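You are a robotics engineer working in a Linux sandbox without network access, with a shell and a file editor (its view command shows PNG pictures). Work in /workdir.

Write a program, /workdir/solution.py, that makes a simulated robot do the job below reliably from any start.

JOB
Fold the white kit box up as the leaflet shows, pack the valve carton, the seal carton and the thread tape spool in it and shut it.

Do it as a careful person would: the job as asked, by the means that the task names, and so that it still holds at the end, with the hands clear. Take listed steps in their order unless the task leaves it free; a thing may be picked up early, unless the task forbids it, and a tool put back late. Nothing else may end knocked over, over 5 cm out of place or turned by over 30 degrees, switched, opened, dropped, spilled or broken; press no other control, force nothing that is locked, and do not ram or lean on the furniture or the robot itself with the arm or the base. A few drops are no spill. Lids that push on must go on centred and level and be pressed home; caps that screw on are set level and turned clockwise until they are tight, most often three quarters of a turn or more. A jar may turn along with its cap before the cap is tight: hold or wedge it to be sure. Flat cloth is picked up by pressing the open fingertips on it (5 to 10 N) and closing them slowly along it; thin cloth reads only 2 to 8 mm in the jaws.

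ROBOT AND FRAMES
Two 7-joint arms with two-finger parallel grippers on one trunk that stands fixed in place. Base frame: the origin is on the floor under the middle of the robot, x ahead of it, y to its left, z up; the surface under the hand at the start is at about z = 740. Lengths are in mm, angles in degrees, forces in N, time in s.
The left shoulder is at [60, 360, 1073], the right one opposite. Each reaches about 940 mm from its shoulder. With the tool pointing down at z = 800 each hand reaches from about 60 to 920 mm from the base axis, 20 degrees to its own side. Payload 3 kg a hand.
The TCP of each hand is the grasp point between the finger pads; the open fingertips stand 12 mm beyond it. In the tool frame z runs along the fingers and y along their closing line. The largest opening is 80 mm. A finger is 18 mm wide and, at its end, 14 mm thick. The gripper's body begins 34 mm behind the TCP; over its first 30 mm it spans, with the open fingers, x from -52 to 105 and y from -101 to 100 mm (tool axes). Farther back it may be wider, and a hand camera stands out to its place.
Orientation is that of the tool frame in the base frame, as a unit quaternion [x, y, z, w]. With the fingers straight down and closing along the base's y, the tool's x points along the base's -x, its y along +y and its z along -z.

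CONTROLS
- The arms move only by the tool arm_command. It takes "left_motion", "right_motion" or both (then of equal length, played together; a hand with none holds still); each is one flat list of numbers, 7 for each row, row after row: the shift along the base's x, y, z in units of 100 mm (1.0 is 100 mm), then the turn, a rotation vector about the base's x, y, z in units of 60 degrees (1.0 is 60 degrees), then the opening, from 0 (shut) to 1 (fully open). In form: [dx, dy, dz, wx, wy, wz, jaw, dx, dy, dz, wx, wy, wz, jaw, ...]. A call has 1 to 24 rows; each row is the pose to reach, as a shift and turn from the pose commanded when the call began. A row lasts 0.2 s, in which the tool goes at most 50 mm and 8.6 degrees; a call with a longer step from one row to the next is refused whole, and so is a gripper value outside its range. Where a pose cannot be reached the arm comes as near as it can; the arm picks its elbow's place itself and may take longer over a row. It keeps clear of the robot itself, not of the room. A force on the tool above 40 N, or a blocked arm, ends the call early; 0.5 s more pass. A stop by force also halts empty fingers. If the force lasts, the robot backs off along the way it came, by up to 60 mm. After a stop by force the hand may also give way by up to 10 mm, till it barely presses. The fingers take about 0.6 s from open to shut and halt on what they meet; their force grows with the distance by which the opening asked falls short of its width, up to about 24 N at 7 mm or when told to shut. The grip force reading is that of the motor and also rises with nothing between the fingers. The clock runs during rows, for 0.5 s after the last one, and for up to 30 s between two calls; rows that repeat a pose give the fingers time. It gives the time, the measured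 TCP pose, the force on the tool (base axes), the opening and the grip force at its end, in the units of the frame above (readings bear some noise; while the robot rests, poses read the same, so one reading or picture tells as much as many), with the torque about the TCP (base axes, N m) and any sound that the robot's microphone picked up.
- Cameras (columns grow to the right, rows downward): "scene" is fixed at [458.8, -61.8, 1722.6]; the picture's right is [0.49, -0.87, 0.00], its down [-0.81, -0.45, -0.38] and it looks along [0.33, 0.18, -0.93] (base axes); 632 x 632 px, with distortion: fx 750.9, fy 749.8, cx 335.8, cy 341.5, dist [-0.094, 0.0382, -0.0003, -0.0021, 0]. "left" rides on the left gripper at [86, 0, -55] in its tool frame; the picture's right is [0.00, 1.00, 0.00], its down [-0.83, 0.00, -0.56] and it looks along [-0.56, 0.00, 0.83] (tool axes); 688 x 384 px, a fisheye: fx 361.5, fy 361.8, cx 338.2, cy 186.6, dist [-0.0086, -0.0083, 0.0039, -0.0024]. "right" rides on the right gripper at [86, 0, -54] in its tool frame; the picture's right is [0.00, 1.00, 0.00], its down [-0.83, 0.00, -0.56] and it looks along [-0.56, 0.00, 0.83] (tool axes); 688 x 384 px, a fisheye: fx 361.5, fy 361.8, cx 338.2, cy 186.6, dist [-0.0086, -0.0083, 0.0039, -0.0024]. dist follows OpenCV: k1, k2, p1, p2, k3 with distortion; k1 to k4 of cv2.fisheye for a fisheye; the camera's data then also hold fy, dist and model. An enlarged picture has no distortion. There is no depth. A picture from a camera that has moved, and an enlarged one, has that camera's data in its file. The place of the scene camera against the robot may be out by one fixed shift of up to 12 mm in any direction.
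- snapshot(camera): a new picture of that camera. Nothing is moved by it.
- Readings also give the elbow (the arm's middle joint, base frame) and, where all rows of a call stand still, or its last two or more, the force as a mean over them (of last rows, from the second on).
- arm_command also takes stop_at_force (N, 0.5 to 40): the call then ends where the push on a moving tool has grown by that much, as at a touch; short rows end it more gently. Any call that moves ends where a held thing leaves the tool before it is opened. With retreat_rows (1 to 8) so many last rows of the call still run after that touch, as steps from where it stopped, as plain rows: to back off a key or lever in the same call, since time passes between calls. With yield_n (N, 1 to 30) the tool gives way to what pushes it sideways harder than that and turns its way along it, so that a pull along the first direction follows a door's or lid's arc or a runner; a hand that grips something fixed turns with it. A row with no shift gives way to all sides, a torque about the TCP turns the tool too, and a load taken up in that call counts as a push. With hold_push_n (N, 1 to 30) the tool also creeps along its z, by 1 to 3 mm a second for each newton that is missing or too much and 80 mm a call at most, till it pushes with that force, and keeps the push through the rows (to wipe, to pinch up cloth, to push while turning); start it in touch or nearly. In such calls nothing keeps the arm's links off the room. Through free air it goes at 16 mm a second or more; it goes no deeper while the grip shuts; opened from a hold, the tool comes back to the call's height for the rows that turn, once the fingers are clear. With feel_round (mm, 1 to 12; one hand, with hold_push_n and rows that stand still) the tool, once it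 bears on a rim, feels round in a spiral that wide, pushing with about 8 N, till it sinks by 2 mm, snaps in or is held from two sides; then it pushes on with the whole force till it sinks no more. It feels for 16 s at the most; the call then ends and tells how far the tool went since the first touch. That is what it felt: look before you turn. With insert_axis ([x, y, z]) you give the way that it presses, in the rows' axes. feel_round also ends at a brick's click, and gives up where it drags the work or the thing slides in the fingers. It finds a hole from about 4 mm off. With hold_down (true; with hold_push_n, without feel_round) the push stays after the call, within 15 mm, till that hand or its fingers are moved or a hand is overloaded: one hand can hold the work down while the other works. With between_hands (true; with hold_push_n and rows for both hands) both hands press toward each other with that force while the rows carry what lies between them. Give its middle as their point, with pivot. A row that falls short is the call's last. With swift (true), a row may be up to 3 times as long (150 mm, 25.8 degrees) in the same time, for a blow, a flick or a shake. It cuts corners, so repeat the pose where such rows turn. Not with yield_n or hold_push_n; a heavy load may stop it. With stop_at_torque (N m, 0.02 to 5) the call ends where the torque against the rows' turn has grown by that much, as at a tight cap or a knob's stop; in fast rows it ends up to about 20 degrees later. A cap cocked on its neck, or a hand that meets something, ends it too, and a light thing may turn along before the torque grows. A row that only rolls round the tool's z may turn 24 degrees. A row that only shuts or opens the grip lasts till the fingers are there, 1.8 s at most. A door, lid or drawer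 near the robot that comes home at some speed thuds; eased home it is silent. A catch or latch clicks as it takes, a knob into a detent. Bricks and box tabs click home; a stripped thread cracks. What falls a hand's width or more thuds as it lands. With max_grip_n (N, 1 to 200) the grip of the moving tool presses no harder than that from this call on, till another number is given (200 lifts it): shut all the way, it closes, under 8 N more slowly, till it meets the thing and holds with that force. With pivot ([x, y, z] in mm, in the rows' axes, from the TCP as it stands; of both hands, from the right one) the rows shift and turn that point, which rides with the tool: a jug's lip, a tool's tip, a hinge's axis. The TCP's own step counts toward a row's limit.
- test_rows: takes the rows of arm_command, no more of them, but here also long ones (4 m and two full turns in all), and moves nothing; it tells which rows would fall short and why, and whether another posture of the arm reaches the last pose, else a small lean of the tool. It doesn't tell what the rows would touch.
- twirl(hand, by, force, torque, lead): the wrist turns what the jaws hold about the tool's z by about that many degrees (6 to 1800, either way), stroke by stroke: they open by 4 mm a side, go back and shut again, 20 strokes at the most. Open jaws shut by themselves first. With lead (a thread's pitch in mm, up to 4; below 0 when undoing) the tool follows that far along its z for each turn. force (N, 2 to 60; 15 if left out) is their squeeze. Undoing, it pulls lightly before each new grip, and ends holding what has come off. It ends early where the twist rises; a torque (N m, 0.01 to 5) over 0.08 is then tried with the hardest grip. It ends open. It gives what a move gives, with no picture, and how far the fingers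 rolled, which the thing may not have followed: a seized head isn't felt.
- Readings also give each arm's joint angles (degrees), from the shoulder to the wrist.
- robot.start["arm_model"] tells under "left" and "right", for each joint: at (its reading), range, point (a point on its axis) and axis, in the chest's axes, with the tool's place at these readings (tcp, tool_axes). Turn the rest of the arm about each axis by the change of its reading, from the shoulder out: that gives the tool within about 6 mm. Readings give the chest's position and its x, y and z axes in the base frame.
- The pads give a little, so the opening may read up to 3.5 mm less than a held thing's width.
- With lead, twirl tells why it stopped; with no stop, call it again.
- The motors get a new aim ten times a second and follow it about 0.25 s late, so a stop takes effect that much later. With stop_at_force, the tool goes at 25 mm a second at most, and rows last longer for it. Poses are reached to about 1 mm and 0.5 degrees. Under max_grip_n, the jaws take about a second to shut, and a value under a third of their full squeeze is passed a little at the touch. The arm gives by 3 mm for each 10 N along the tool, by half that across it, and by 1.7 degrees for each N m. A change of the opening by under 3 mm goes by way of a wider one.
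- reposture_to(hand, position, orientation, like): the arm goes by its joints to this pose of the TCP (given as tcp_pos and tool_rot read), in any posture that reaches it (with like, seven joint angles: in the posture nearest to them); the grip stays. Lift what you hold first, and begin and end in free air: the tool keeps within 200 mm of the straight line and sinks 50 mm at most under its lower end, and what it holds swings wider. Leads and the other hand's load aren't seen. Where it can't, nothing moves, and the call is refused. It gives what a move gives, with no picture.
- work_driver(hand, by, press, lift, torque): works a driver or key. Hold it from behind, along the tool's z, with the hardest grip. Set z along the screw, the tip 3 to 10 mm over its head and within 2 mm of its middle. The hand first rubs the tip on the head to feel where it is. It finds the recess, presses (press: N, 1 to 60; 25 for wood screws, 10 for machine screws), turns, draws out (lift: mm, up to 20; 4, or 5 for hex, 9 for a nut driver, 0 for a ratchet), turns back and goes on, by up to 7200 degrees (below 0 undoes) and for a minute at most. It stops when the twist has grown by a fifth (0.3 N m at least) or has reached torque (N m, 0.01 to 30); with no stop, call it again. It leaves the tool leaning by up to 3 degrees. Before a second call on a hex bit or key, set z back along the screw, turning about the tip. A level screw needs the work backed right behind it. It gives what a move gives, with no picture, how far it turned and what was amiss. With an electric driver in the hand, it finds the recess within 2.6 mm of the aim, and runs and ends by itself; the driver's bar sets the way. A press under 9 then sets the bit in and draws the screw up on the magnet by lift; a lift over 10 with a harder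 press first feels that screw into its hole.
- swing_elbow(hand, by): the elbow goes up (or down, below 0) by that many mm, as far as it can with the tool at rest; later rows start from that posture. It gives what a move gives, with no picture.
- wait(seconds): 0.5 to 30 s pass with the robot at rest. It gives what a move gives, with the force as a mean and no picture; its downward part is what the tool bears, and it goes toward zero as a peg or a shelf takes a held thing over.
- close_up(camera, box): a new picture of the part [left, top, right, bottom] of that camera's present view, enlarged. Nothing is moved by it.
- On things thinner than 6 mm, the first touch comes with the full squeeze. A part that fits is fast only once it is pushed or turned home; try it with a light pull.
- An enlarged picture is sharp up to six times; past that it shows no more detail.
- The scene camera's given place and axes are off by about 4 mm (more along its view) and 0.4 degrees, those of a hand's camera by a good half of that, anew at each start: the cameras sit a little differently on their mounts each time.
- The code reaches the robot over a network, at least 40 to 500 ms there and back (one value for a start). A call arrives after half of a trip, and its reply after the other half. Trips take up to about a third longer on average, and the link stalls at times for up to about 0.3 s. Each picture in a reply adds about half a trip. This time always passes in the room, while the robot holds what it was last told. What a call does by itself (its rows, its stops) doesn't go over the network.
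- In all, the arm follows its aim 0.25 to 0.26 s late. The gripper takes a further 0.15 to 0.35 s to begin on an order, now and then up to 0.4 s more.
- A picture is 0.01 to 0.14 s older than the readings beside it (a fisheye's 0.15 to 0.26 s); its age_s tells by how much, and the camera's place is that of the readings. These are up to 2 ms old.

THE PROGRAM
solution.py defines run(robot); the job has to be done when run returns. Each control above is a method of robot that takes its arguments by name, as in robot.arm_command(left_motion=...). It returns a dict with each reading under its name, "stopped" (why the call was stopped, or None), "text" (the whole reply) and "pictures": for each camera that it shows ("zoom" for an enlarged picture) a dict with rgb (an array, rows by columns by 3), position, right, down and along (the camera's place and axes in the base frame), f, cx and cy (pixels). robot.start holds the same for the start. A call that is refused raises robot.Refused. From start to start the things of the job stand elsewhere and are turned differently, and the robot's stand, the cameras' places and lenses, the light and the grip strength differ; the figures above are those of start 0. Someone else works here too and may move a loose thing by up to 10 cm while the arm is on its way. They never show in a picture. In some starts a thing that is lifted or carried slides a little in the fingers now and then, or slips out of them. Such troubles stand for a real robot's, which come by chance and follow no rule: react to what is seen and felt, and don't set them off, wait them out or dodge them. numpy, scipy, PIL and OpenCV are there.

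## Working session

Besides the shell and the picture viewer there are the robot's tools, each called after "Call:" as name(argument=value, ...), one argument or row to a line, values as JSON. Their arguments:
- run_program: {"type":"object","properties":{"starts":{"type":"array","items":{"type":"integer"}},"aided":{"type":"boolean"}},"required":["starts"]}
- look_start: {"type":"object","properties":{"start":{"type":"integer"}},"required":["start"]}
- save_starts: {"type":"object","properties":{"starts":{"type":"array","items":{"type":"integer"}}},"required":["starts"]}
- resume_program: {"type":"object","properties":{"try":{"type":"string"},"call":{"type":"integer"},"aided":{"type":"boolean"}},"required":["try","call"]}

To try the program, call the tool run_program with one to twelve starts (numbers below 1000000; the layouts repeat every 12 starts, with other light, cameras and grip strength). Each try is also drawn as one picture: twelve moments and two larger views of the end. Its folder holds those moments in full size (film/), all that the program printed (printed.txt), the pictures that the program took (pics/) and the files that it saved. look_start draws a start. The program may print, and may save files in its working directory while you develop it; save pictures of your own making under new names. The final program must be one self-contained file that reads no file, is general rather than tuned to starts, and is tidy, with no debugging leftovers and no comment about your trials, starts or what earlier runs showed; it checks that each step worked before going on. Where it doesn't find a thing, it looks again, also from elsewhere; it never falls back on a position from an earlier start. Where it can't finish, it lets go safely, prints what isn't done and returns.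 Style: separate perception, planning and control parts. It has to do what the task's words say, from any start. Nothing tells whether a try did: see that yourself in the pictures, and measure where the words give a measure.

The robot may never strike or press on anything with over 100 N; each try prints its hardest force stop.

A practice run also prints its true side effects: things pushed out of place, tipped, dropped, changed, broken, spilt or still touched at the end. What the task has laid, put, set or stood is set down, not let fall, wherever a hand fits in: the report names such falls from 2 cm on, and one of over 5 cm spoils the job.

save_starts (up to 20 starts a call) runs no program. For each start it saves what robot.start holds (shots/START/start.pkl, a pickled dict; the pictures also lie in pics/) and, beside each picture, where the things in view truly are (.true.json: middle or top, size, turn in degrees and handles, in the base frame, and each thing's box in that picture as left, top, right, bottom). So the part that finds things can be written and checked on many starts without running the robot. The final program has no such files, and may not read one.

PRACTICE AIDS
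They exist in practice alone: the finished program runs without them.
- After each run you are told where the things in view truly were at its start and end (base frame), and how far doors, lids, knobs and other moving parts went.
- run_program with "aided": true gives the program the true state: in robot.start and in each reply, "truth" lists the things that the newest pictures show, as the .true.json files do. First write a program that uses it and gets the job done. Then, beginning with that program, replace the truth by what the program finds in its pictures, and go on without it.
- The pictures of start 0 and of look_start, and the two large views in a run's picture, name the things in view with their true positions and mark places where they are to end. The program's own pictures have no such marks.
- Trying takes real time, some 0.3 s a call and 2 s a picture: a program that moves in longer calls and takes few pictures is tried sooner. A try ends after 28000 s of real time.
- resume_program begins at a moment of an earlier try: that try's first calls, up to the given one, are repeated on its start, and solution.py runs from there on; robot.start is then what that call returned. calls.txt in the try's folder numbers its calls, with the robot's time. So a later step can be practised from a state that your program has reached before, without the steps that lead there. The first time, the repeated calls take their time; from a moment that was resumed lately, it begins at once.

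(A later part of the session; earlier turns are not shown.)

Call:
run_program(
  starts=[200,201,202,203,204,205,206,207,208,209,210,211],
)

```text
start 200: the program ran to its end; ended at 980 s after 442 calls; force stops 0; side effects: none; picture: runs/067_start200/film.png
truly, at the start (base frame, mm): white kit box middle [708.0, 140.0, 741.0], turned 11.0 degrees; valve carton middle [864.0, -170.0, 750.0], turned -48.0 degrees; white kit box inside top [708.0, 141.0, 743.0], turned 11.0 degrees; seal carton middle [749.0, -130.0, 750.0], turned -95.0 degrees; thread tape spool middle [638.0, -171.0, 749.0], turned -71.0 degrees; white kit box left side middle [597.0, 118.0, 741.0], turned to -0.0 degrees (shut 90.0, open 0.0); white kit box left back ear middle [574.0, 233.0, 741.0], turned to 0.0 degrees (shut 90.0, open 0.0); white kit box back wall middle [685.0, 256.0, 741.0], turned to 0.0 degrees (shut 90.0, open 0.0); white kit box left front ear middle [620.0, 3.0, 741.0], turned to -0.0 degrees (shut 90.0, open 0.0); white kit box front wall middle [731.0, 24.0, 741.0], turned to -0.0 degrees (shut 90.0, open 0.0); white kit box right side middle [819.0, 162.0, 741.0], turned to -0.0 degrees (shut 90.0, open 0.0); white kit box left lid wing middle [562.0, 350.0, 741.0], turned to 0.0 degrees (shut 90.0, open 0.0); white kit box wall top middle [736.0, -6.0, 741.0], turned to 0.0 degrees (shut 90.0, open 0.0); white kit box right back ear middle [796.0, 277.0, 741.0], turned to 0.0 degrees (shut 90.0, open 0.0); white kit box lid middle [663.0, 367.0, 741.0], turned to -0.0 degrees (shut 90.0, open 0.0); white kit box inner wall middle [742.0, -35.0, 741.0], turned to 0.0 degrees (shut 90.0, open 0.0)
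truly, at the end (base frame, mm): white kit box wall top middle [645.0, -18.0, 795.0], turned to 80.0 degrees (shut 90.0, open 0.0); white kit box front wall middle [645.0, -21.0, 768.0], turned to 89.6 degrees (shut 90.0, open 0.0); white kit box inner wall middle [645.0, -14.0, 770.0], turned to 99.1 degrees (shut 90.0, open 0.0); white kit box lid flap middle [645.0, -10.0, 768.0], turned to 87.3 degrees (shut 90.0, open 0.0); white kit box back wall middle [644.0, 163.0, 768.0], turned to 88.7 degrees (shut 90.0, open 0.0); white kit box lid middle [644.0, 77.0, 792.0], turned to 92.7 degrees (shut 90.0, open 0.0); white kit box left lid wing middle [562.0, 73.0, 772.0], turned to 88.0 degrees (shut 90.0, open 0.0); white kit box left side middle [558.0, 70.0, 768.0], turned to 89.8 degrees (shut 90.0, open 0.0); white kit box right lid wing middle [727.0, 75.0, 772.0], turned to 88.0 degrees (shut 90.0, open 0.0); white kit box right side middle [731.0, 71.0, 768.0], turned to 89.9 degrees (shut 90.0, open 0.0)
truly, parts that move: white kit box left side turns from 90 (shut) to 0 (open) degrees: -0 at the start, -1.1 to 150.7 on the way, 89.8 at the end; white kit box left back ear turns from 90 (shut) to 0 (open) degrees: 0 at the start, -38 to 148.1 on the way, 89.5 at the end; white kit box back wall turns from 90 (shut) to 0 (open) degrees: 0 at the start, -0.4 to 90.3 on the way, 88.7 at the end; white kit box left front ear turns from 90 (shut) to 0 (open) degrees: -0 at the start, -37.6 to 148.3 on the way, 89.6 at the end; white kit box front wall turns from 90 (shut) to 0 (open) degrees: -0 at the start, -0 to 90.5 on the way, 89.6 at the end; white kit box right side turns from 90 (shut) to 0 (open) degrees: -0 at the start, -0 to 150.4 on the way, 89.9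 at the end; white kit box left lid wing turns from 90 (shut) to 0 (open) degrees: 0 at the start, 0 to 105.8 on the way, 88 at the end; white kit box wall top turns from 90 (shut) to 0 (open) degrees: 0 at the start, 0 to 92.2 on the way, 80 at the end

start 201: the program ran to its end; ended at 969 s after 443 calls; force stops 0; side effects: none; picture: runs/067_start201/film.png
truly, at the start (base frame, mm): white kit box middle [689.0, 156.0, 741.0], turned -22.0 degrees; valve carton middle [889.0, -163.0, 750.0], turned -94.0 degrees; white kit box inside top [690.0, 157.0, 743.0], turned -22.0 degrees; seal carton middle [772.0, -101.0, 750.0], turned -93.0 degrees; thread tape spool middle [599.0, -141.0, 749.0], turned -82.0 degrees; white kit box left back ear middle [628.0, 307.0, 741.0], turned to 0.0 degrees (shut 90.0, open 0.0); white kit box left side middle [584.0, 198.0, 741.0], turned to -0.0 degrees (shut 90.0, open 0.0); white kit box back wall middle [733.0, 266.0, 741.0], turned to -0.0 degrees (shut 90.0, open 0.0); white kit box left lid wing middle [681.0, 412.0, 741.0], turned to 0.0 degrees (shut 90.0, open 0.0); white kit box left front ear middle [541.0, 89.0, 741.0], turned to -0.0 degrees (shut 90.0, open 0.0); white kit box lid middle [775.0, 371.0, 741.0], turned to -0.0 degrees (shut 90.0, open 0.0); white kit box front wall middle [645.0, 46.0, 741.0], turned to -0.0 degrees (shut 90.0, open 0.0); white kit box right back ear middle [838.0, 223.0, 741.0], turned to 0.0 degrees (shut 90.0, open 0.0); white kit box wall top middle [634.0, 18.0, 741.0], turned to 0.0 degrees (shut 90.0, open 0.0); white kit box right side middle [794.0, 114.0, 741.0], turned to -0.0 degrees (shut 90.0, open 0.0); white kit box inner wall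 middle [623.0, -9.0, 741.0], turned to 0.0 degrees (shut 90.0, open 0.0)
truly, at the end (base frame, mm): white kit box wall top middle [644.0, -19.0, 795.0], turned to 81.1 degrees (shut 90.0, open 0.0); white kit box front wall middle [644.0, -23.0, 768.0], turned to 89.5 degrees (shut 90.0, open 0.0); white kit box inner wall middle [644.0, -16.0, 769.0], turned to 98.1 degrees (shut 90.0, open 0.0); white kit box left back ear middle [587.0, 157.0, 768.0], turned to 89.5 degrees (shut 90.0, open 0.0); white kit box lid flap middle [644.0, -11.0, 769.0], turned to 86.4 degrees (shut 90.0, open 0.0); white kit box back wall middle [644.0, 162.0, 768.0], turned to 87.8 degrees (shut 90.0, open 0.0); white kit box lid middle [644.0, 76.0, 793.0], turned to 93.4 degrees (shut 90.0, open 0.0); white kit box left lid wing middle [561.0, 73.0, 772.0], turned to 88.1 degrees (shut 90.0, open 0.0); white kit box left side middle [557.0, 69.0, 768.0], turned to 90.0 degrees (shut 90.0, open 0.0); white kit box right side middle [731.0, 69.0, 768.0], turned to 89.5 degrees (shut 90.0, open 0.0)
truly, parts that move: white kit box left back ear turns from 90 (shut) to 0 (open) degrees: 0 at the start, -45.3 to 148.2 on the way, 89.5 at the end; white kit box left side turns from 90 (shut) to 0 (open) degrees: -0 at the start, -1.9 to 152.6 on the way, 90 at the end; white kit box back wall turns from 90 (shut) to 0 (open) degrees: -0 at the start, -0.9 to 90.5 on the way, 87.8 at the end; white kit box left lid wing turns from 90 (shut) to 0 (open) degrees: 0 at the start, -0.1 to 112.3 on the way, 88.1 at the end; white kit box left front ear turns from 90 (shut) to 0 (open) degrees: -0 at the start, -44.9 to 148 on the way, 89.6 at the end; white kit box lid turns from 90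 (shut) to 0 (open) degrees: -0 at the start, -2.4 to 93.4 on the way, 93.4 at the end; white kit box front wall turns from 90 (shut) to 0 (open) degrees: -0 at the start, -0 to 90.5 on the way, 89.5 at the end; white kit box right back ear turns from 90 (shut) to 0 (open) degrees: 0 at the start, -28.5 to 148 on the way, 89.6 at the end

start 202: the program ran to its end; ended at 961 s after 426 calls; force stops 0; side effects: none; picture: runs/067_start202/film.png
truly, at the start (base frame, mm): white kit box middle [676.0, 114.0, 741.0], turned 12.0 degrees; valve carton middle [818.0, -225.0, 750.0], turned -99.0 degrees; white kit box inside top [676.0, 116.0, 743.0], turned 12.0 degrees; seal carton middle [722.0, -188.0, 750.0], turned -96.0 degrees; thread tape spool middle [639.0, -159.0, 749.0], turned -63.0 degrees; white kit box left back ear middle [542.0, 207.0, 741.0], turned to 0.0 degrees (shut 90.0, open 0.0); white kit box left side middle [565.0, 92.0, 741.0], turned to -0.0 degrees (shut 90.0, open 0.0); white kit box back wall middle [653.0, 230.0, 741.0], turned to 0.0 degrees (shut 90.0, open 0.0); white kit box left lid wing middle [529.0, 324.0, 741.0], turned to 0.0 degrees (shut 90.0, open 0.0); white kit box lid middle [630.0, 341.0, 741.0], turned to -0.0 degrees (shut 90.0, open 0.0); white kit box left front ear middle [589.0, -24.0, 741.0], turned to -0.0 degrees (shut 90.0, open 0.0); white kit box inner wall middle [712.0, -60.0, 741.0], turned to 0.0 degrees (shut 90.0, open 0.0); white kit box right back ear middle [763.0, 252.0, 741.0], turned to 0.0 degrees (shut 90.0, open 0.0); white kit box front wall middle [700.0, -2.0, 741.0], turned to -0.0 degrees (shut 90.0, open 0.0); white kit box right side middle [787.0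, 137.0, 741.0], turned to -0.0 degrees (shut 90.0, open 0.0); white kit box wall top middle [706.0, -31.0, 741.0], turned to 0.0 degrees (shut 90.0, open 0.0)
truly, at the end (base frame, mm): white kit box middle [645.0, 70.0, 741.0], turned 0.0 degrees; white kit box wall top middle [644.0, -18.0, 795.0], turned to 80.1 degrees (shut 90.0, open 0.0); white kit box front wall middle [644.0, -21.0, 768.0], turned to 89.6 degrees (shut 90.0, open 0.0); white kit box inner wall middle [644.0, -14.0, 770.0], turned to 99.0 degrees (shut 90.0, open 0.0); white kit box lid flap middle [644.0, -10.0, 769.0], turned to 86.3 degrees (shut 90.0, open 0.0); white kit box back wall middle [645.0, 163.0, 768.0], turned to 87.7 degrees (shut 90.0, open 0.0); white kit box lid middle [645.0, 78.0, 793.0], turned to 93.5 degrees (shut 90.0, open 0.0); white kit box left lid wing middle [562.0, 75.0, 772.0], turned to 88.0 degrees (shut 90.0, open 0.0); white kit box left side middle [558.0, 71.0, 768.0], turned to 89.9 degrees (shut 90.0, open 0.0); white kit box right side middle [731.0, 70.0, 768.0], turned to 89.7 degrees (shut 90.0, open 0.0)
truly, parts that move: white kit box left back ear turns from 90 (shut) to 0 (open) degrees: 0 at the start, -42.6 to 148.1 on the way, 89.5 at the end; white kit box left side turns from 90 (shut) to 0 (open) degrees: -0 at the start, -0.9 to 151.9 on the way, 89.9 at the end; white kit box back wall turns from 90 (shut) to 0 (open) degrees: 0 at the start, -0.4 to 90.3 on the way, 87.7 at the end; white kit box left lid wing turns from 90 (shut) to 0 (open) degrees: 0 at the start, 0 to 102.3 on the way, 88 at the end; white kit box lid turns from 90 (shut) to 0 (open) degrees: -0 at the start, -2.4 to 93.5 on the way, 93.5 at the end; white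 kit box left front ear turns from 90 (shut) to 0 (open) degrees: -0 at the start, -42.2 to 147.6 on the way, 89.6 at the end; white kit box inner wall turns from 90 (shut) to 0 (open) degrees: 0 at the start, 0 to 110.2 on the way, 99 at the end; white kit box right back ear turns from 90 (shut) to 0 (open) degrees: 0 at the start, -31.7 to 148 on the way, 89.5 at the end

start 203: the program ran to its end; ended at 978 s after 431 calls; force stops 0; side effects: none; picture: runs/067_start203/film.png
truly, at the start (base frame, mm): white kit box middle [722.0, 134.0, 741.0], turned -10.0 degrees; valve carton middle [878.0, -155.0, 750.0], turned -96.0 degrees; white kit box inside top [722.0, 135.0, 743.0], turned -10.0 degrees; seal carton middle [763.0, -187.0, 750.0], turned -88.0 degrees; thread tape spool middle [615.0, -186.0, 749.0], turned -95.0 degrees; white kit box left back ear middle [632.0, 270.0, 741.0], turned to 0.0 degrees (shut 90.0, open 0.0); white kit box left side middle [610.0, 154.0, 741.0], turned to -0.0 degrees (shut 90.0, open 0.0); white kit box left lid wing middle [663.0, 383.0, 741.0], turned to 0.0 degrees (shut 90.0, open 0.0); white kit box left front ear middle [589.0, 38.0, 741.0], turned to -0.0 degrees (shut 90.0, open 0.0); white kit box back wall middle [743.0, 250.0, 741.0], turned to 0.0 degrees (shut 90.0, open 0.0); white kit box inner wall middle [689.0, -41.0, 741.0], turned to 0.0 degrees (shut 90.0, open 0.0); white kit box lid middle [763.0, 361.0, 741.0], turned to -0.0 degrees (shut 90.0, open 0.0); white kit box wall top middle [695.0, -12.0, 741.0], turned to 0.0 degrees (shut 90.0, open 0.0); white kit box front wall middle [700.0, 17.0, 741.0], turned to -0.0 degrees (shut 90.0, open 0.0)
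truly, at the end (base frame, mm): white kit box wall top middle [643.0, -16.0, 795.0], turned to 80.6 degrees (shut 90.0, open 0.0); white kit box front wall middle [643.0, -19.0, 768.0], turned to 89.5 degrees (shut 90.0, open 0.0); white kit box left back ear middle [585.0, 161.0, 768.0], turned to 89.5 degrees (shut 90.0, open 0.0); white kit box inner wall middle [643.0, -12.0, 769.0], turned to 98.5 degrees (shut 90.0, open 0.0); white kit box lid flap middle [643.0, -8.0, 769.0], turned to 86.3 degrees (shut 90.0, open 0.0); white kit box back wall middle [643.0, 165.0, 768.0], turned to 87.7 degrees (shut 90.0, open 0.0); white kit box lid middle [643.0, 79.0, 793.0], turned to 93.5 degrees (shut 90.0, open 0.0); white kit box left lid wing middle [560.0, 76.0, 772.0], turned to 88.0 degrees (shut 90.0, open 0.0); white kit box left side middle [556.0, 72.0, 768.0], turned to 89.8 degrees (shut 90.0, open 0.0); white kit box right side middle [730.0, 73.0, 768.0], turned to 89.9 degrees (shut 90.0, open 0.0)
truly, parts that move: white kit box left back ear turns from 90 (shut) to 0 (open) degrees: 0 at the start, -40.5 to 148 on the way, 89.5 at the end; white kit box left side turns from 90 (shut) to 0 (open) degrees: -0 at the start, -1.4 to 151.3 on the way, 89.8 at the end; white kit box left lid wing turns from 90 (shut) to 0 (open) degrees: 0 at the start, -0.1 to 104.8 on the way, 88 at the end; white kit box left front ear turns from 90 (shut) to 0 (open) degrees: -0 at the start, -40.1 to 147.9 on the way, 89.6 at the end; white kit box back wall turns from 90 (shut) to 0 (open) degrees: 0 at the start, -0.5 to 90.4 on the way, 87.7 at the end; white kit box inner wall turns from 90 (shut) to 0 (open) degrees: 0 at the start, 0 to 109.4 on the way, 98.5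 at the end; white kit box lid turns from 90 (shut) to 0 (open) degrees: -0 at the start, -1.6 to 93.5 on the way, 93.5 at the end; white kit box wall top turns from 90 (shut) to 0 (open) degrees: 0 at the start, 0 to 97.2 on the way, 80.6 at the end

start 204: the program ran to its end; ended at 986 s after 429 calls; force stops 0; side effects: none; picture: runs/067_start204/film.png
truly, at the start (base frame, mm): white kit box middle [703.0, 132.0, 741.0], turned 4.0 degrees; valve carton middle [878.0, -72.0, 750.0], turned -50.0 degrees; white kit box inside top [703.0, 134.0, 743.0], turned 4.0 degrees; seal carton middle [789.0, -182.0, 750.0], turned -87.0 degrees; thread tape spool middle [663.0, -193.0, 749.0], turned -80.0 degrees; white kit box left back ear middle [582.0, 242.0, 741.0], turned to 0.0 degrees (shut 90.0, open 0.0); white kit box left lid wing middle [584.0, 359.0, 741.0], turned to 0.0 degrees (shut 90.0, open 0.0); white kit box back wall middle [694.0, 250.0, 741.0], turned to 0.0 degrees (shut 90.0, open 0.0); white kit box lid middle [687.0, 363.0, 741.0], turned to -0.0 degrees (shut 90.0, open 0.0); white kit box left side middle [590.0, 124.0, 741.0], turned to -0.0 degrees (shut 90.0, open 0.0); white kit box right lid wing middle [789.0, 373.0, 741.0], turned to 0.0 degrees (shut 90.0, open 0.0); white kit box right back ear middle [807.0, 257.0, 741.0], turned to 0.0 degrees (shut 90.0, open 0.0); white kit box lid flap middle [679.0, 471.0, 741.0], turned to -0.0 degrees (shut 90.0, open 0.0); white kit box right side middle [816.0, 140.0, 741.0], turned to -0.0 degrees (shut 90.0, open 0.0); white kit box inner wall middle [715.0, -45.0, 741.0], turned to 0.0 degrees (shut 90.0, open 0.0); white kit box left front ear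 middle [598.0, 7.0, 741.0], turned to -0.0 degrees (shut 90.0, open 0.0)
truly, at the end (base frame, mm): white kit box wall top middle [644.0, -15.0, 795.0], turned to 82.1 degrees (shut 90.0, open 0.0); white kit box front wall middle [644.0, -18.0, 768.0], turned to 89.5 degrees (shut 90.0, open 0.0); white kit box inner wall middle [644.0, -11.0, 769.0], turned to 97.0 degrees (shut 90.0, open 0.0); white kit box lid flap middle [644.0, -7.0, 769.0], turned to 86.2 degrees (shut 90.0, open 0.0); white kit box back wall middle [643.0, 166.0, 768.0], turned to 87.7 degrees (shut 90.0, open 0.0); white kit box lid middle [644.0, 81.0, 793.0], turned to 93.6 degrees (shut 90.0, open 0.0); white kit box left lid wing middle [561.0, 77.0, 772.0], turned to 88.0 degrees (shut 90.0, open 0.0); white kit box left side middle [557.0, 73.0, 768.0], turned to 89.9 degrees (shut 90.0, open 0.0); white kit box right side middle [730.0, 74.0, 768.0], turned to 89.7 degrees (shut 90.0, open 0.0); kit box leaflet middle [987.0, 218.0, 873.0], turned -92.0 degrees
truly, parts that move: white kit box left back ear turns from 90 (shut) to 0 (open) degrees: 0 at the start, -39.7 to 147.7 on the way, 89.5 at the end; white kit box left lid wing turns from 90 (shut) to 0 (open) degrees: 0 at the start, 0 to 105.2 on the way, 88 at the end; white kit box back wall turns from 90 (shut) to 0 (open) degrees: 0 at the start, -0.6 to 90.5 on the way, 87.7 at the end; white kit box lid turns from 90 (shut) to 0 (open) degrees: -0 at the start, -2.3 to 93.6 on the way, 93.6 at the end; white kit box left side turns from 90 (shut) to 0 (open) degrees: -0 at the start, -2.4 to 151.1 on the way, 89.9 at the end; white kit box right lid wing turns from 90 (shut) to 0 (open) degrees: 0 at the start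, 0 to 98.9 on the way, 88 at the end; white kit box right back ear turns from 90 (shut) to 0 (open) degrees: 0 at the start, -34.3 to 147.8 on the way, 89.5 at the end; white kit box lid flap turns from 90 (shut) to 0 (open) degrees: -0 at the start, -0 to 117.4 on the way, 86.2 at the end

start 205: the program ran to its end; ended at 1232 s after 478 calls; force stops 0; side effects: none; picture: runs/067_start205/film.png
truly, at the start (base frame, mm): white kit box middle [663.0, 141.0, 741.0], turned 15.0 degrees; valve carton middle [850.0, -106.0, 750.0], turned -79.0 degrees; white kit box inside top [662.0, 142.0, 743.0], turned 15.0 degrees; seal carton middle [762.0, -113.0, 750.0], turned -107.0 degrees; thread tape spool middle [681.0, -159.0, 749.0], turned -98.0 degrees; white kit box left back ear middle [523.0, 225.0, 741.0], turned to 0.0 degrees (shut 90.0, open 0.0); white kit box left lid wing middle [503.0, 341.0, 741.0], turned to 0.0 degrees (shut 90.0, open 0.0); white kit box back wall middle [632.0, 255.0, 741.0], turned to 0.0 degrees (shut 90.0, open 0.0); white kit box left side middle [553.0, 112.0, 741.0], turned to -0.0 degrees (shut 90.0, open 0.0); white kit box lid middle [603.0, 364.0, 741.0], turned to -0.0 degrees (shut 90.0, open 0.0); white kit box right back ear middle [742.0, 283.0, 741.0], turned to 0.0 degrees (shut 90.0, open 0.0); white kit box right lid wing middle [702.0, 394.0, 741.0], turned to 0.0 degrees (shut 90.0, open 0.0); white kit box lid flap middle [576.0, 469.0, 741.0], turned to 0.0 degrees (shut 90.0, open 0.0); white kit box left front ear middle [584.0, -2.0, 741.0], turned to -0.0 degrees (shut 90.0, open 0.0); white kit box right side middle [772.0, 170.0, 741.0], turned to -0.0 degrees (shut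 90.0, open 0.0); white kit box front wall middle [693.0, 26.0, 741.0], turned to -0.0 degrees (shut 90.0, open 0.0)
truly, at the end (base frame, mm): white kit box wall top middle [645.0, -16.0, 795.0], turned to 80.8 degrees (shut 90.0, open 0.0); white kit box front wall middle [645.0, -19.0, 768.0], turned to 89.5 degrees (shut 90.0, open 0.0); white kit box inner wall middle [645.0, -12.0, 769.0], turned to 98.3 degrees (shut 90.0, open 0.0); white kit box back wall middle [645.0, 165.0, 768.0], turned to 89.0 degrees (shut 90.0, open 0.0); white kit box lid flap middle [645.0, -8.0, 768.0], turned to 87.4 degrees (shut 90.0, open 0.0); white kit box lid middle [645.0, 79.0, 792.0], turned to 92.6 degrees (shut 90.0, open 0.0); white kit box left lid wing middle [562.0, 76.0, 771.0], turned to 88.0 degrees (shut 90.0, open 0.0); white kit box left side middle [558.0, 73.0, 768.0], turned to 89.6 degrees (shut 90.0, open 0.0); white kit box right side middle [732.0, 73.0, 768.0], turned to 89.5 degrees (shut 90.0, open 0.0)
truly, parts that move: white kit box left back ear turns from 90 (shut) to 0 (open) degrees: 0 at the start, -37 to 148.2 on the way, 89.6 at the end; white kit box left lid wing turns from 90 (shut) to 0 (open) degrees: 0 at the start, 0 to 102.1 on the way, 88 at the end; white kit box back wall turns from 90 (shut) to 0 (open) degrees: 0 at the start, -0.3 to 90.5 on the way, 89 at the end; white kit box left side turns from 90 (shut) to 0 (open) degrees: -0 at the start, -1.4 to 150.4 on the way, 89.6 at the end; white kit box lid turns from 90 (shut) to 0 (open) degrees: -0 at the start, -1.5 to 92.6 on the way, 92.6 at the end; white kit box right back ear turns from 90 (shut) to 0 (open) degrees: 0 at the start, -30.3 to 147.9 on the way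, 89.5 at the end; white kit box right lid wing turns from 90 (shut) to 0 (open) degrees: 0 at the start, 0 to 100.4 on the way, 88 at the end; white kit box lid flap turns from 90 (shut) to 0 (open) degrees: 0 at the start, -0.2 to 116.9 on the way, 87.4 at the end

start 206: the program ran to its end; ended at 1002 s after 428 calls; force stops 0; side effects: none; picture: runs/067_start206/film.png
truly, at the start (base frame, mm): white kit box middle [721.0, 161.0, 741.0], turned -7.0 degrees; valve carton middle [879.0, -146.0, 750.0], turned -59.0 degrees; white kit box inside top [721.0, 162.0, 743.0], turned -7.0 degrees; seal carton middle [764.0, -115.0, 750.0], turned -74.0 degrees; thread tape spool middle [657.0, -157.0, 749.0], turned -48.0 degrees; white kit box left side middle [608.0, 174.0, 741.0], turned to -0.0 degrees (shut 90.0, open 0.0); white kit box left back ear middle [622.0, 290.0, 741.0], turned to 0.0 degrees (shut 90.0, open 0.0); white kit box back wall middle [735.0, 278.0, 741.0], turned to -0.0 degrees (shut 90.0, open 0.0); white kit box left front ear middle [595.0, 57.0, 741.0], turned to -0.0 degrees (shut 90.0, open 0.0); white kit box left lid wing middle [646.0, 406.0, 741.0], turned to 0.0 degrees (shut 90.0, open 0.0); white kit box front wall middle [707.0, 43.0, 741.0], turned to -0.0 degrees (shut 90.0, open 0.0); white kit box lid middle [748.0, 390.0, 741.0], turned to -0.0 degrees (shut 90.0, open 0.0); white kit box wall top middle [703.0, 13.0, 741.0], turned to 0.0 degrees (shut 90.0, open 0.0); white kit box right side middle [833.0, 147.0, 741.0], turned to -0.0 degrees (shut 90.0, open 0.0); white kit box inner wall middle [700.0, -16.0, 741.0], turned to 0.0 degrees (shut 90.0, open 0.0); white kit box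 right back ear middle [847.0, 264.0, 741.0], turned to 0.0 degrees (shut 90.0, open 0.0)
truly, at the end (base frame, mm): white kit box wall top middle [644.0, -15.0, 795.0], turned to 81.1 degrees (shut 90.0, open 0.0); white kit box front wall middle [644.0, -18.0, 768.0], turned to 89.5 degrees (shut 90.0, open 0.0); white kit box inner wall middle [644.0, -11.0, 769.0], turned to 98.1 degrees (shut 90.0, open 0.0); white kit box lid flap middle [644.0, -7.0, 769.0], turned to 87.1 degrees (shut 90.0, open 0.0); white kit box back wall middle [643.0, 166.0, 768.0], turned to 88.4 degrees (shut 90.0, open 0.0); white kit box lid middle [643.0, 80.0, 793.0], turned to 92.8 degrees (shut 90.0, open 0.0); white kit box left lid wing middle [561.0, 77.0, 772.0], turned to 88.1 degrees (shut 90.0, open 0.0); white kit box left side middle [557.0, 74.0, 768.0], turned to 89.9 degrees (shut 90.0, open 0.0); white kit box right side middle [730.0, 74.0, 768.0], turned to 89.7 degrees (shut 90.0, open 0.0)
truly, parts that move: white kit box left side turns from 90 (shut) to 0 (open) degrees: -0 at the start, -2 to 151.6 on the way, 89.9 at the end; white kit box left back ear turns from 90 (shut) to 0 (open) degrees: 0 at the start, -41.7 to 148.4 on the way, 89.5 at the end; white kit box back wall turns from 90 (shut) to 0 (open) degrees: -0 at the start, -0.5 to 90.4 on the way, 88.4 at the end; white kit box left front ear turns from 90 (shut) to 0 (open) degrees: -0 at the start, -41.2 to 147.7 on the way, 89.6 at the end; white kit box left lid wing turns from 90 (shut) to 0 (open) degrees: 0 at the start, 0 to 101.9 on the way, 88.1 at the end; white kit box front wall turns from 90 (shut) to 0 (open) degrees: -0 at the start, -0 to 90.5 on the way, 89.5 at the end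; white kit box lid turns from 90 (shut) to 0 (open) degrees: -0 at the start, -2.5 to 92.8 on the way, 92.8 at the end; white kit box wall top turns from 90 (shut) to 0 (open) degrees: 0 at the start, 0 to 97.1 on the way, 81.1 at the end

start 207: the program ran to its end; ended at 973 s after 428 calls; force stops 0; side effects: none; picture: runs/067_start207/film.png
truly, at the start (base frame, mm): white kit box middle [703.0, 162.0, 741.0], turned 24.0 degrees; valve carton middle [843.0, -149.0, 750.0], turned -60.0 degrees; white kit box inside top [703.0, 164.0, 743.0], turned 24.0 degrees; seal carton middle [715.0, -105.0, 750.0], turned -107.0 degrees; thread tape spool middle [709.0, -192.0, 749.0], turned -99.0 degrees; white kit box lid middle [610.0, 374.0, 741.0], turned to -0.0 degrees (shut 90.0, open 0.0); white kit box back wall middle [656.0, 270.0, 741.0], turned to -0.0 degrees (shut 90.0, open 0.0); white kit box left lid wing middle [515.0, 335.0, 741.0], turned to 0.0 degrees (shut 90.0, open 0.0); white kit box left back ear middle [553.0, 224.0, 741.0], turned to 0.0 degrees (shut 90.0, open 0.0); white kit box right lid wing middle [703.0, 418.0, 741.0], turned to 0.0 degrees (shut 90.0, open 0.0); white kit box right back ear middle [759.0, 315.0, 741.0], turned to 0.0 degrees (shut 90.0, open 0.0); white kit box lid flap middle [566.0, 473.0, 741.0], turned to 0.0 degrees (shut 90.0, open 0.0); white kit box left side middle [600.0, 116.0, 741.0], turned to -0.0 degrees (shut 90.0, open 0.0); white kit box right side middle [807.0, 208.0, 741.0], turned to -0.0 degrees (shut 90.0, open 0.0); white kit box front wall middle [751.0, 54.0, 741.0], turned to -0.0 degrees (shut 90.0, open 0.0); white kit box left front ear middle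 [648.0, 9.0, 741.0], turned to -0.0 degrees (shut 90.0, open 0.0)
truly, at the end (base frame, mm): white kit box wall top middle [643.0, -14.0, 795.0], turned to 81.0 degrees (shut 90.0, open 0.0); white kit box front wall middle [643.0, -18.0, 768.0], turned to 89.5 degrees (shut 90.0, open 0.0); white kit box inner wall middle [643.0, -10.0, 769.0], turned to 98.1 degrees (shut 90.0, open 0.0); white kit box left back ear middle [585.0, 162.0, 768.0], turned to 89.5 degrees (shut 90.0, open 0.0); white kit box lid flap middle [643.0, -6.0, 769.0], turned to 86.3 degrees (shut 90.0, open 0.0); white kit box back wall middle [642.0, 167.0, 768.0], turned to 87.7 degrees (shut 90.0, open 0.0); white kit box lid middle [642.0, 81.0, 793.0], turned to 93.5 degrees (shut 90.0, open 0.0); white kit box left lid wing middle [560.0, 78.0, 772.0], turned to 88.0 degrees (shut 90.0, open 0.0); white kit box left side middle [556.0, 74.0, 768.0], turned to 89.7 degrees (shut 90.0, open 0.0); white kit box right side middle [729.0, 75.0, 768.0], turned to 89.6 degrees (shut 90.0, open 0.0); kit box leaflet middle [988.0, 336.0, 873.0], turned -87.0 degrees
truly, parts that move: white kit box lid turns from 90 (shut) to 0 (open) degrees: -0 at the start, -1.8 to 93.5 on the way, 93.5 at the end; white kit box back wall turns from 90 (shut) to 0 (open) degrees: -0 at the start, -0.3 to 90.5 on the way, 87.7 at the end; white kit box left lid wing turns from 90 (shut) to 0 (open) degrees: 0 at the start, 0 to 106.1 on the way, 88 at the end; white kit box left back ear turns from 90 (shut) to 0 (open) degrees: 0 at the start, -39.4 to 147.9 on the way, 89.5 at the end; white kit box right lid wing turns from 90 (shut) to 0 (open) degrees: 0 at the start, 0 to 99.3 on the way, 88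 at the end; white kit box right back ear turns from 90 (shut) to 0 (open) degrees: 0 at the start, -31.2 to 147.5 on the way, 89.5 at the end; white kit box lid flap turns from 90 (shut) to 0 (open) degrees: 0 at the start, 0 to 117.4 on the way, 86.3 at the end; white kit box left side turns from 90 (shut) to 0 (open) degrees: -0 at the start, -0.5 to 151 on the way, 89.7 at the end

start 208: the program ran to its end; ended at 973 s after 420 calls; force stops 0; side effects: none; picture: runs/067_start208/film.png
truly, at the start (base frame, mm): white kit box middle [666.0, 99.0, 741.0], turned 2.0 degrees; valve carton middle [850.0, -210.0, 750.0], turned -75.0 degrees; white kit box inside top [666.0, 101.0, 743.0], turned 2.0 degrees; seal carton middle [740.0, -174.0, 750.0], turned -72.0 degrees; thread tape spool middle [636.0, -191.0, 749.0], turned -74.0 degrees; white kit box left back ear middle [548.0, 212.0, 741.0], turned to 0.0 degrees (shut 90.0, open 0.0); white kit box left side middle [553.0, 95.0, 741.0], turned to -0.0 degrees (shut 90.0, open 0.0); white kit box back wall middle [661.0, 217.0, 741.0], turned to 0.0 degrees (shut 90.0, open 0.0); white kit box left lid wing middle [554.0, 330.0, 741.0], turned to 0.0 degrees (shut 90.0, open 0.0); white kit box lid middle [657.0, 330.0, 741.0], turned to -0.0 degrees (shut 90.0, open 0.0); white kit box right back ear middle [774.0, 221.0, 741.0], turned to 0.0 degrees (shut 90.0, open 0.0); white kit box left front ear middle [557.0, -23.0, 741.0], turned to -0.0 degrees (shut 90.0, open 0.0); white kit box right side middle [779.0, 103.0, 741.0], turned to -0.0 degrees (shut 90.0, open 0.0); white kit box front wall middle [670.0, -19.0, 741.0], turned to -0.0 degrees (shut 90.0, open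 0.0); white kit box wall top middle [671.0, -49.0, 741.0], turned to 0.0 degrees (shut 90.0, open 0.0); white kit box right lid wing middle [760.0, 337.0, 741.0], turned to 0.0 degrees (shut 90.0, open 0.0)
truly, at the end (base frame, mm): white kit box wall top middle [646.0, -23.0, 795.0], turned to 81.0 degrees (shut 90.0, open 0.0); white kit box front wall middle [647.0, -27.0, 768.0], turned to 89.5 degrees (shut 90.0, open 0.0); white kit box inner wall middle [646.0, -20.0, 769.0], turned to 98.2 degrees (shut 90.0, open 0.0); white kit box lid flap middle [646.0, -16.0, 768.0], turned to 87.6 degrees (shut 90.0, open 0.0); white kit box back wall middle [646.0, 157.0, 768.0], turned to 89.0 degrees (shut 90.0, open 0.0); white kit box lid middle [646.0, 71.0, 792.0], turned to 92.4 degrees (shut 90.0, open 0.0); white kit box left lid wing middle [564.0, 68.0, 772.0], turned to 88.1 degrees (shut 90.0, open 0.0); white kit box left side middle [560.0, 65.0, 768.0], turned to 90.0 degrees (shut 90.0, open 0.0); white kit box right side middle [733.0, 65.0, 768.0], turned to 89.6 degrees (shut 90.0, open 0.0)
truly, parts that move: white kit box left back ear turns from 90 (shut) to 0 (open) degrees: 0 at the start, -34.6 to 147.4 on the way, 89.6 at the end; white kit box left side turns from 90 (shut) to 0 (open) degrees: -0 at the start, -0.9 to 149.8 on the way, 90 at the end; white kit box back wall turns from 90 (shut) to 0 (open) degrees: 0 at the start, -0.7 to 90 on the way, 89 at the end; white kit box left lid wing turns from 90 (shut) to 0 (open) degrees: 0 at the start, 0 to 104.3 on the way, 88.1 at the end; white kit box lid turns from 90 (shut) to 0 (open) degrees: -0 at the start, -2.2 to 92.4 on the way, 92.4 at the end; white kit box right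 back ear turns from 90 (shut) to 0 (open) degrees: 0 at the start, -38.2 to 148.2 on the way, 89.6 at the end; white kit box left front ear turns from 90 (shut) to 0 (open) degrees: -0 at the start, -34.1 to 148.5 on the way, 89.6 at the end; white kit box right side turns from 90 (shut) to 0 (open) degrees: -0 at the start, -0 to 150.8 on the way, 89.6 at the end

start 209: the program ran to its end; ended at 967 s after 432 calls; force stops 0; side effects: none; picture: runs/067_start209/film.png
truly, at the start (base frame, mm): white kit box middle [664.0, 154.0, 741.0], turned -6.0 degrees; valve carton middle [822.0, -124.0, 750.0], turned -102.0 degrees; white kit box inside top [665.0, 156.0, 743.0], turned -6.0 degrees; seal carton middle [737.0, -137.0, 750.0], turned -102.0 degrees; thread tape spool middle [643.0, -190.0, 749.0], turned -74.0 degrees; white kit box back wall middle [676.0, 272.0, 741.0], turned to -0.0 degrees (shut 90.0, open 0.0); white kit box left side middle [552.0, 166.0, 741.0], turned to -0.0 degrees (shut 90.0, open 0.0); white kit box left back ear middle [564.0, 283.0, 741.0], turned to 0.0 degrees (shut 90.0, open 0.0); white kit box right side middle [777.0, 143.0, 741.0], turned to -0.0 degrees (shut 90.0, open 0.0); white kit box right back ear middle [789.0, 260.0, 741.0], turned to 0.0 degrees (shut 90.0, open 0.0); white kit box front wall middle [652.0, 37.0, 741.0], turned to -0.0 degrees (shut 90.0, open 0.0); white kit box left front ear middle [540.0, 49.0, 741.0], turned to -0.0 degrees (shut 90.0, open 0.0); white kit box lid middle [688.0, 384.0, 741.0], turned to -0.0 degrees (shut 90.0, open 0.0); white kit box wall top middle [649.0, 7.0, 741.0], turned to 0.0 degrees (shut 90.0, open 0.0); white kit box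 left lid wing middle [586.0, 398.0, 741.0], turned to 0.0 degrees (shut 90.0, open 0.0); white kit box right front ear middle [765.0, 26.0, 741.0], turned to -0.0 degrees (shut 90.0, open 0.0)
truly, at the end (base frame, mm): white kit box wall top middle [643.0, -19.0, 795.0], turned to 80.5 degrees (shut 90.0, open 0.0); white kit box front wall middle [643.0, -23.0, 768.0], turned to 89.6 degrees (shut 90.0, open 0.0); white kit box inner wall middle [643.0, -16.0, 769.0], turned to 98.6 degrees (shut 90.0, open 0.0); white kit box lid flap middle [643.0, -11.0, 768.0], turned to 86.2 degrees (shut 90.0, open 0.0); white kit box back wall middle [642.0, 162.0, 768.0], turned to 87.7 degrees (shut 90.0, open 0.0); white kit box lid middle [643.0, 76.0, 792.0], turned to 93.6 degrees (shut 90.0, open 0.0); white kit box left lid wing middle [560.0, 73.0, 772.0], turned to 88.1 degrees (shut 90.0, open 0.0); white kit box left side middle [556.0, 69.0, 768.0], turned to 90.0 degrees (shut 90.0, open 0.0); white kit box right side middle [729.0, 69.0, 768.0], turned to 89.7 degrees (shut 90.0, open 0.0)
truly, parts that move: white kit box back wall turns from 90 (shut) to 0 (open) degrees: -0 at the start, -0.2 to 90.4 on the way, 87.7 at the end; white kit box left side turns from 90 (shut) to 0 (open) degrees: -0 at the start, -1.8 to 151.6 on the way, 90 at the end; white kit box left back ear turns from 90 (shut) to 0 (open) degrees: 0 at the start, -41.6 to 148 on the way, 89.5 at the end; white kit box right side turns from 90 (shut) to 0 (open) degrees: -0 at the start, -0 to 149.2 on the way, 89.7 at the end; white kit box right back ear turns from 90 (shut) to 0 (open) degrees: 0 at the start, -31.8 to 147.8 on the way, 89.5 at the end; white kit box front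 wall turns from 90 (shut) to 0 (open) degrees: -0 at the start, -0 to 90.5 on the way, 89.6 at the end; white kit box left front ear turns from 90 (shut) to 0 (open) degrees: -0 at the start, -41.2 to 147.4 on the way, 89.6 at the end; white kit box lid turns from 90 (shut) to 0 (open) degrees: -0 at the start, -1.9 to 93.6 on the way, 93.6 at the end

start 210: the program ran to its end; ended at 1102 s after 421 calls; force stops 0; side effects: none; picture: runs/067_start210/film.png
truly, at the start (base frame, mm): white kit box middle [658.0, 163.0, 741.0], turned -1.0 degrees; valve carton middle [820.0, -192.0, 750.0], turned -110.0 degrees; white kit box inside top [658.0, 164.0, 743.0], turned -1.0 degrees; seal carton middle [819.0, -68.0, 750.0], turned -98.0 degrees; thread tape spool middle [716.0, -223.0, 749.0], turned -52.0 degrees; white kit box left back ear middle [548.0, 283.0, 741.0], turned to 0.0 degrees (shut 90.0, open 0.0); white kit box left side middle [545.0, 166.0, 741.0], turned to -0.0 degrees (shut 90.0, open 0.0); white kit box back wall middle [661.0, 281.0, 741.0], turned to -0.0 degrees (shut 90.0, open 0.0); white kit box left lid wing middle [561.0, 400.0, 741.0], turned to 0.0 degrees (shut 90.0, open 0.0); white kit box left front ear middle [542.0, 48.0, 741.0], turned to -0.0 degrees (shut 90.0, open 0.0); white kit box lid middle [664.0, 394.0, 741.0], turned to -0.0 degrees (shut 90.0, open 0.0); white kit box front wall middle [655.0, 44.0, 741.0], turned to -0.0 degrees (shut 90.0, open 0.0); white kit box right back ear middle [774.0, 277.0, 741.0], turned to 0.0 degrees (shut 90.0, open 0.0); white kit box right side middle [771.0, 160.0, 741.0], turned to -0.0 degrees (shut 90.0, open 0.0); white kit box wall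 top middle [654.0, 14.0, 741.0], turned to 0.0 degrees (shut 90.0, open 0.0); white kit box inner wall middle [653.0, -15.0, 741.0], turned to 0.0 degrees (shut 90.0, open 0.0)
truly, at the end (base frame, mm): white kit box wall top middle [645.0, -22.0, 795.0], turned to 80.7 degrees (shut 90.0, open 0.0); white kit box front wall middle [645.0, -26.0, 768.0], turned to 89.5 degrees (shut 90.0, open 0.0); white kit box inner wall middle [645.0, -18.0, 769.0], turned to 98.5 degrees (shut 90.0, open 0.0); white kit box lid flap middle [645.0, -14.0, 768.0], turned to 87.1 degrees (shut 90.0, open 0.0); white kit box back wall middle [644.0, 159.0, 768.0], turned to 88.5 degrees (shut 90.0, open 0.0); white kit box lid middle [644.0, 73.0, 792.0], turned to 92.9 degrees (shut 90.0, open 0.0); white kit box left lid wing middle [562.0, 69.0, 772.0], turned to 88.1 degrees (shut 90.0, open 0.0); white kit box left side middle [558.0, 66.0, 768.0], turned to 89.9 degrees (shut 90.0, open 0.0); white kit box right side middle [731.0, 67.0, 768.0], turned to 89.8 degrees (shut 90.0, open 0.0)
truly, parts that move: white kit box left back ear turns from 90 (shut) to 0 (open) degrees: 0 at the start, -43.5 to 148.6 on the way, 89.5 at the end; white kit box left side turns from 90 (shut) to 0 (open) degrees: -0 at the start, -2.4 to 152.1 on the way, 89.9 at the end; white kit box back wall turns from 90 (shut) to 0 (open) degrees: -0 at the start, -0.6 to 90.5 on the way, 88.5 at the end; white kit box left lid wing turns from 90 (shut) to 0 (open) degrees: 0 at the start, 0 to 106.7 on the way, 88.1 at the end; white kit box left front ear turns from 90 (shut) to 0 (open) degrees: -0 at the start, -43.1 to 147.7 on the way, 89.6 at the end; white kit box lid turns from 90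 (shut) to 0 (open) degrees: -0 at the start, -2 to 92.9 on the way, 92.9 at the end; white kit box front wall turns from 90 (shut) to 0 (open) degrees: -0 at the start, -0 to 90.5 on the way, 89.5 at the end; white kit box right back ear turns from 90 (shut) to 0 (open) degrees: 0 at the start, -32.6 to 148.2 on the way, 89.5 at the end

start 211: the program ran to its end; ended at 979 s after 424 calls; force stops 0; side effects: none; picture: runs/067_start211/film.png
truly, at the start (base frame, mm): white kit box middle [685.0, 105.0, 741.0], turned -13.0 degrees; valve carton middle [827.0, -122.0, 750.0], turned -108.0 degrees; white kit box inside top [686.0, 106.0, 743.0], turned -13.0 degrees; seal carton middle [709.0, -171.0, 750.0], turned -104.0 degrees; thread tape spool middle [586.0, -158.0, 749.0], turned -82.0 degrees; white kit box left back ear middle [602.0, 245.0, 741.0], turned to 0.0 degrees (shut 90.0, open 0.0); white kit box left side middle [575.0, 130.0, 741.0], turned to -0.0 degrees (shut 90.0, open 0.0); white kit box left lid wing middle [638.0, 356.0, 741.0], turned to 0.0 degrees (shut 90.0, open 0.0); white kit box back wall middle [712.0, 220.0, 741.0], turned to 0.0 degrees (shut 90.0, open 0.0); white kit box lid middle [737.0, 330.0, 741.0], turned to -0.0 degrees (shut 90.0, open 0.0); white kit box left front ear middle [549.0, 15.0, 741.0], turned to -0.0 degrees (shut 90.0, open 0.0); white kit box inner wall middle [645.0, -68.0, 741.0], turned to 0.0 degrees (shut 90.0, open 0.0); white kit box right back ear middle [822.0, 194.0, 741.0], turned to 0.0 degrees (shut 90.0, open 0.0); white kit box front wall middle [659.0, -11.0, 741.0], turned to -0.0 degrees (shut 90.0, open 0.0); white kit box wall top middle [652.0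, -40.0, 741.0], turned to 0.0 degrees (shut 90.0, open 0.0); white kit box lid flap middle [762.0, 435.0, 741.0], turned to -0.0 degrees (shut 90.0, open 0.0)
truly, at the end (base frame, mm): white kit box wall top middle [643.0, -15.0, 795.0], turned to 80.7 degrees (shut 90.0, open 0.0); white kit box front wall middle [643.0, -18.0, 768.0], turned to 89.5 degrees (shut 90.0, open 0.0); white kit box inner wall middle [643.0, -11.0, 769.0], turned to 98.4 degrees (shut 90.0, open 0.0); white kit box lid flap middle [643.0, -7.0, 768.0], turned to 87.2 degrees (shut 90.0, open 0.0); white kit box back wall middle [642.0, 166.0, 768.0], turned to 88.6 degrees (shut 90.0, open 0.0); white kit box lid middle [643.0, 80.0, 792.0], turned to 92.8 degrees (shut 90.0, open 0.0); white kit box left lid wing middle [560.0, 77.0, 771.0], turned to 88.1 degrees (shut 90.0, open 0.0); white kit box left side middle [556.0, 74.0, 768.0], turned to 90.0 degrees (shut 90.0, open 0.0); white kit box right side middle [729.0, 74.0, 768.0], turned to 89.9 degrees (shut 90.0, open 0.0)
truly, parts that move: white kit box left back ear turns from 90 (shut) to 0 (open) degrees: 0 at the start, -40.2 to 147.7 on the way, 89.5 at the end; white kit box left side turns from 90 (shut) to 0 (open) degrees: -0 at the start, -1.2 to 151.2 on the way, 90 at the end; white kit box left lid wing turns from 90 (shut) to 0 (open) degrees: 0 at the start, 0 to 101.1 on the way, 88.1 at the end; white kit box back wall turns from 90 (shut) to 0 (open) degrees: 0 at the start, -0.5 to 90.5 on the way, 88.6 at the end; white kit box lid turns from 90 (shut) to 0 (open) degrees: -0 at the start, -1.9 to 92.8 on the way, 92.8 at the end; white kit box left front ear turns from 90 (shut) to 0 (open) degrees: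 -0 at the start, -39.8 to 147.8 on the way, 89.6 at the end; white kit box inner wall turns from 90 (shut) to 0 (open) degrees: 0 at the start, 0 to 110.6 on the way, 98.4 at the end; white kit box right back ear turns from 90 (shut) to 0 (open) degrees: 0 at the start, -31.1 to 147.9 on the way, 89.5 at the end
```

```bash
cd /workdir && cmp solution.py runs/067_start200/solution.py && echo same; ls runs | tail -15; ls runs/067_start200 runs/067_start200/film; ls runs/067_start200/pics | tail -60; cat runs/067_start205/printed.txt | head
```

```text
same
066_start135
066_start138
066_start141
067_start200
067_start201
067_start202
067_start203
067_start204
067_start205
067_start206
067_start207
067_start208
067_start209
067_start210
067_start211
runs/067_start200:
calls.txt
film
film.png
pics
printed.txt
solution.py

runs/067_start200/film:
00_0s.png
01_36s.png
02_77s.png
03_109s.png
04_164s.png
05_219s.png
06_315s.png
07_408s.png
08_565s.png
09_703s.png
10_924s.png
11_980s.png
333_left.json
333_left.png
334_right.json
334_right.png
338_right.json
338_right.png
351_right.json
351_right.png
356_right.json
356_right.png
363_right.json
363_right.png
370_left.json
370_left.png
371_right.json
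371_right.png
375_right.json
375_right.png
381_right.json
381_right.png
386_right.json
386_right.png
391_right.json
391_right.png
397_right.json
397_right.png
405_left.json
405_left.png
406_right.json
406_right.png
410_right.json
410_right.png
415_right.json
415_right.png
421_right.json
421_right.png
428_left.json
428_left.png
429_right.json
429_right.png
444_left.json
444_left.png
445_right.json
445_right.png
450_left.json
450_left.png
451_right.json
451_right.png
472_left.json
472_left.png
473_right.json
473_right.png
477_left.json
477_left.png
478_right.json
478_right.png
491_left.json
491_left.png
492_right.json
492_right.png
```

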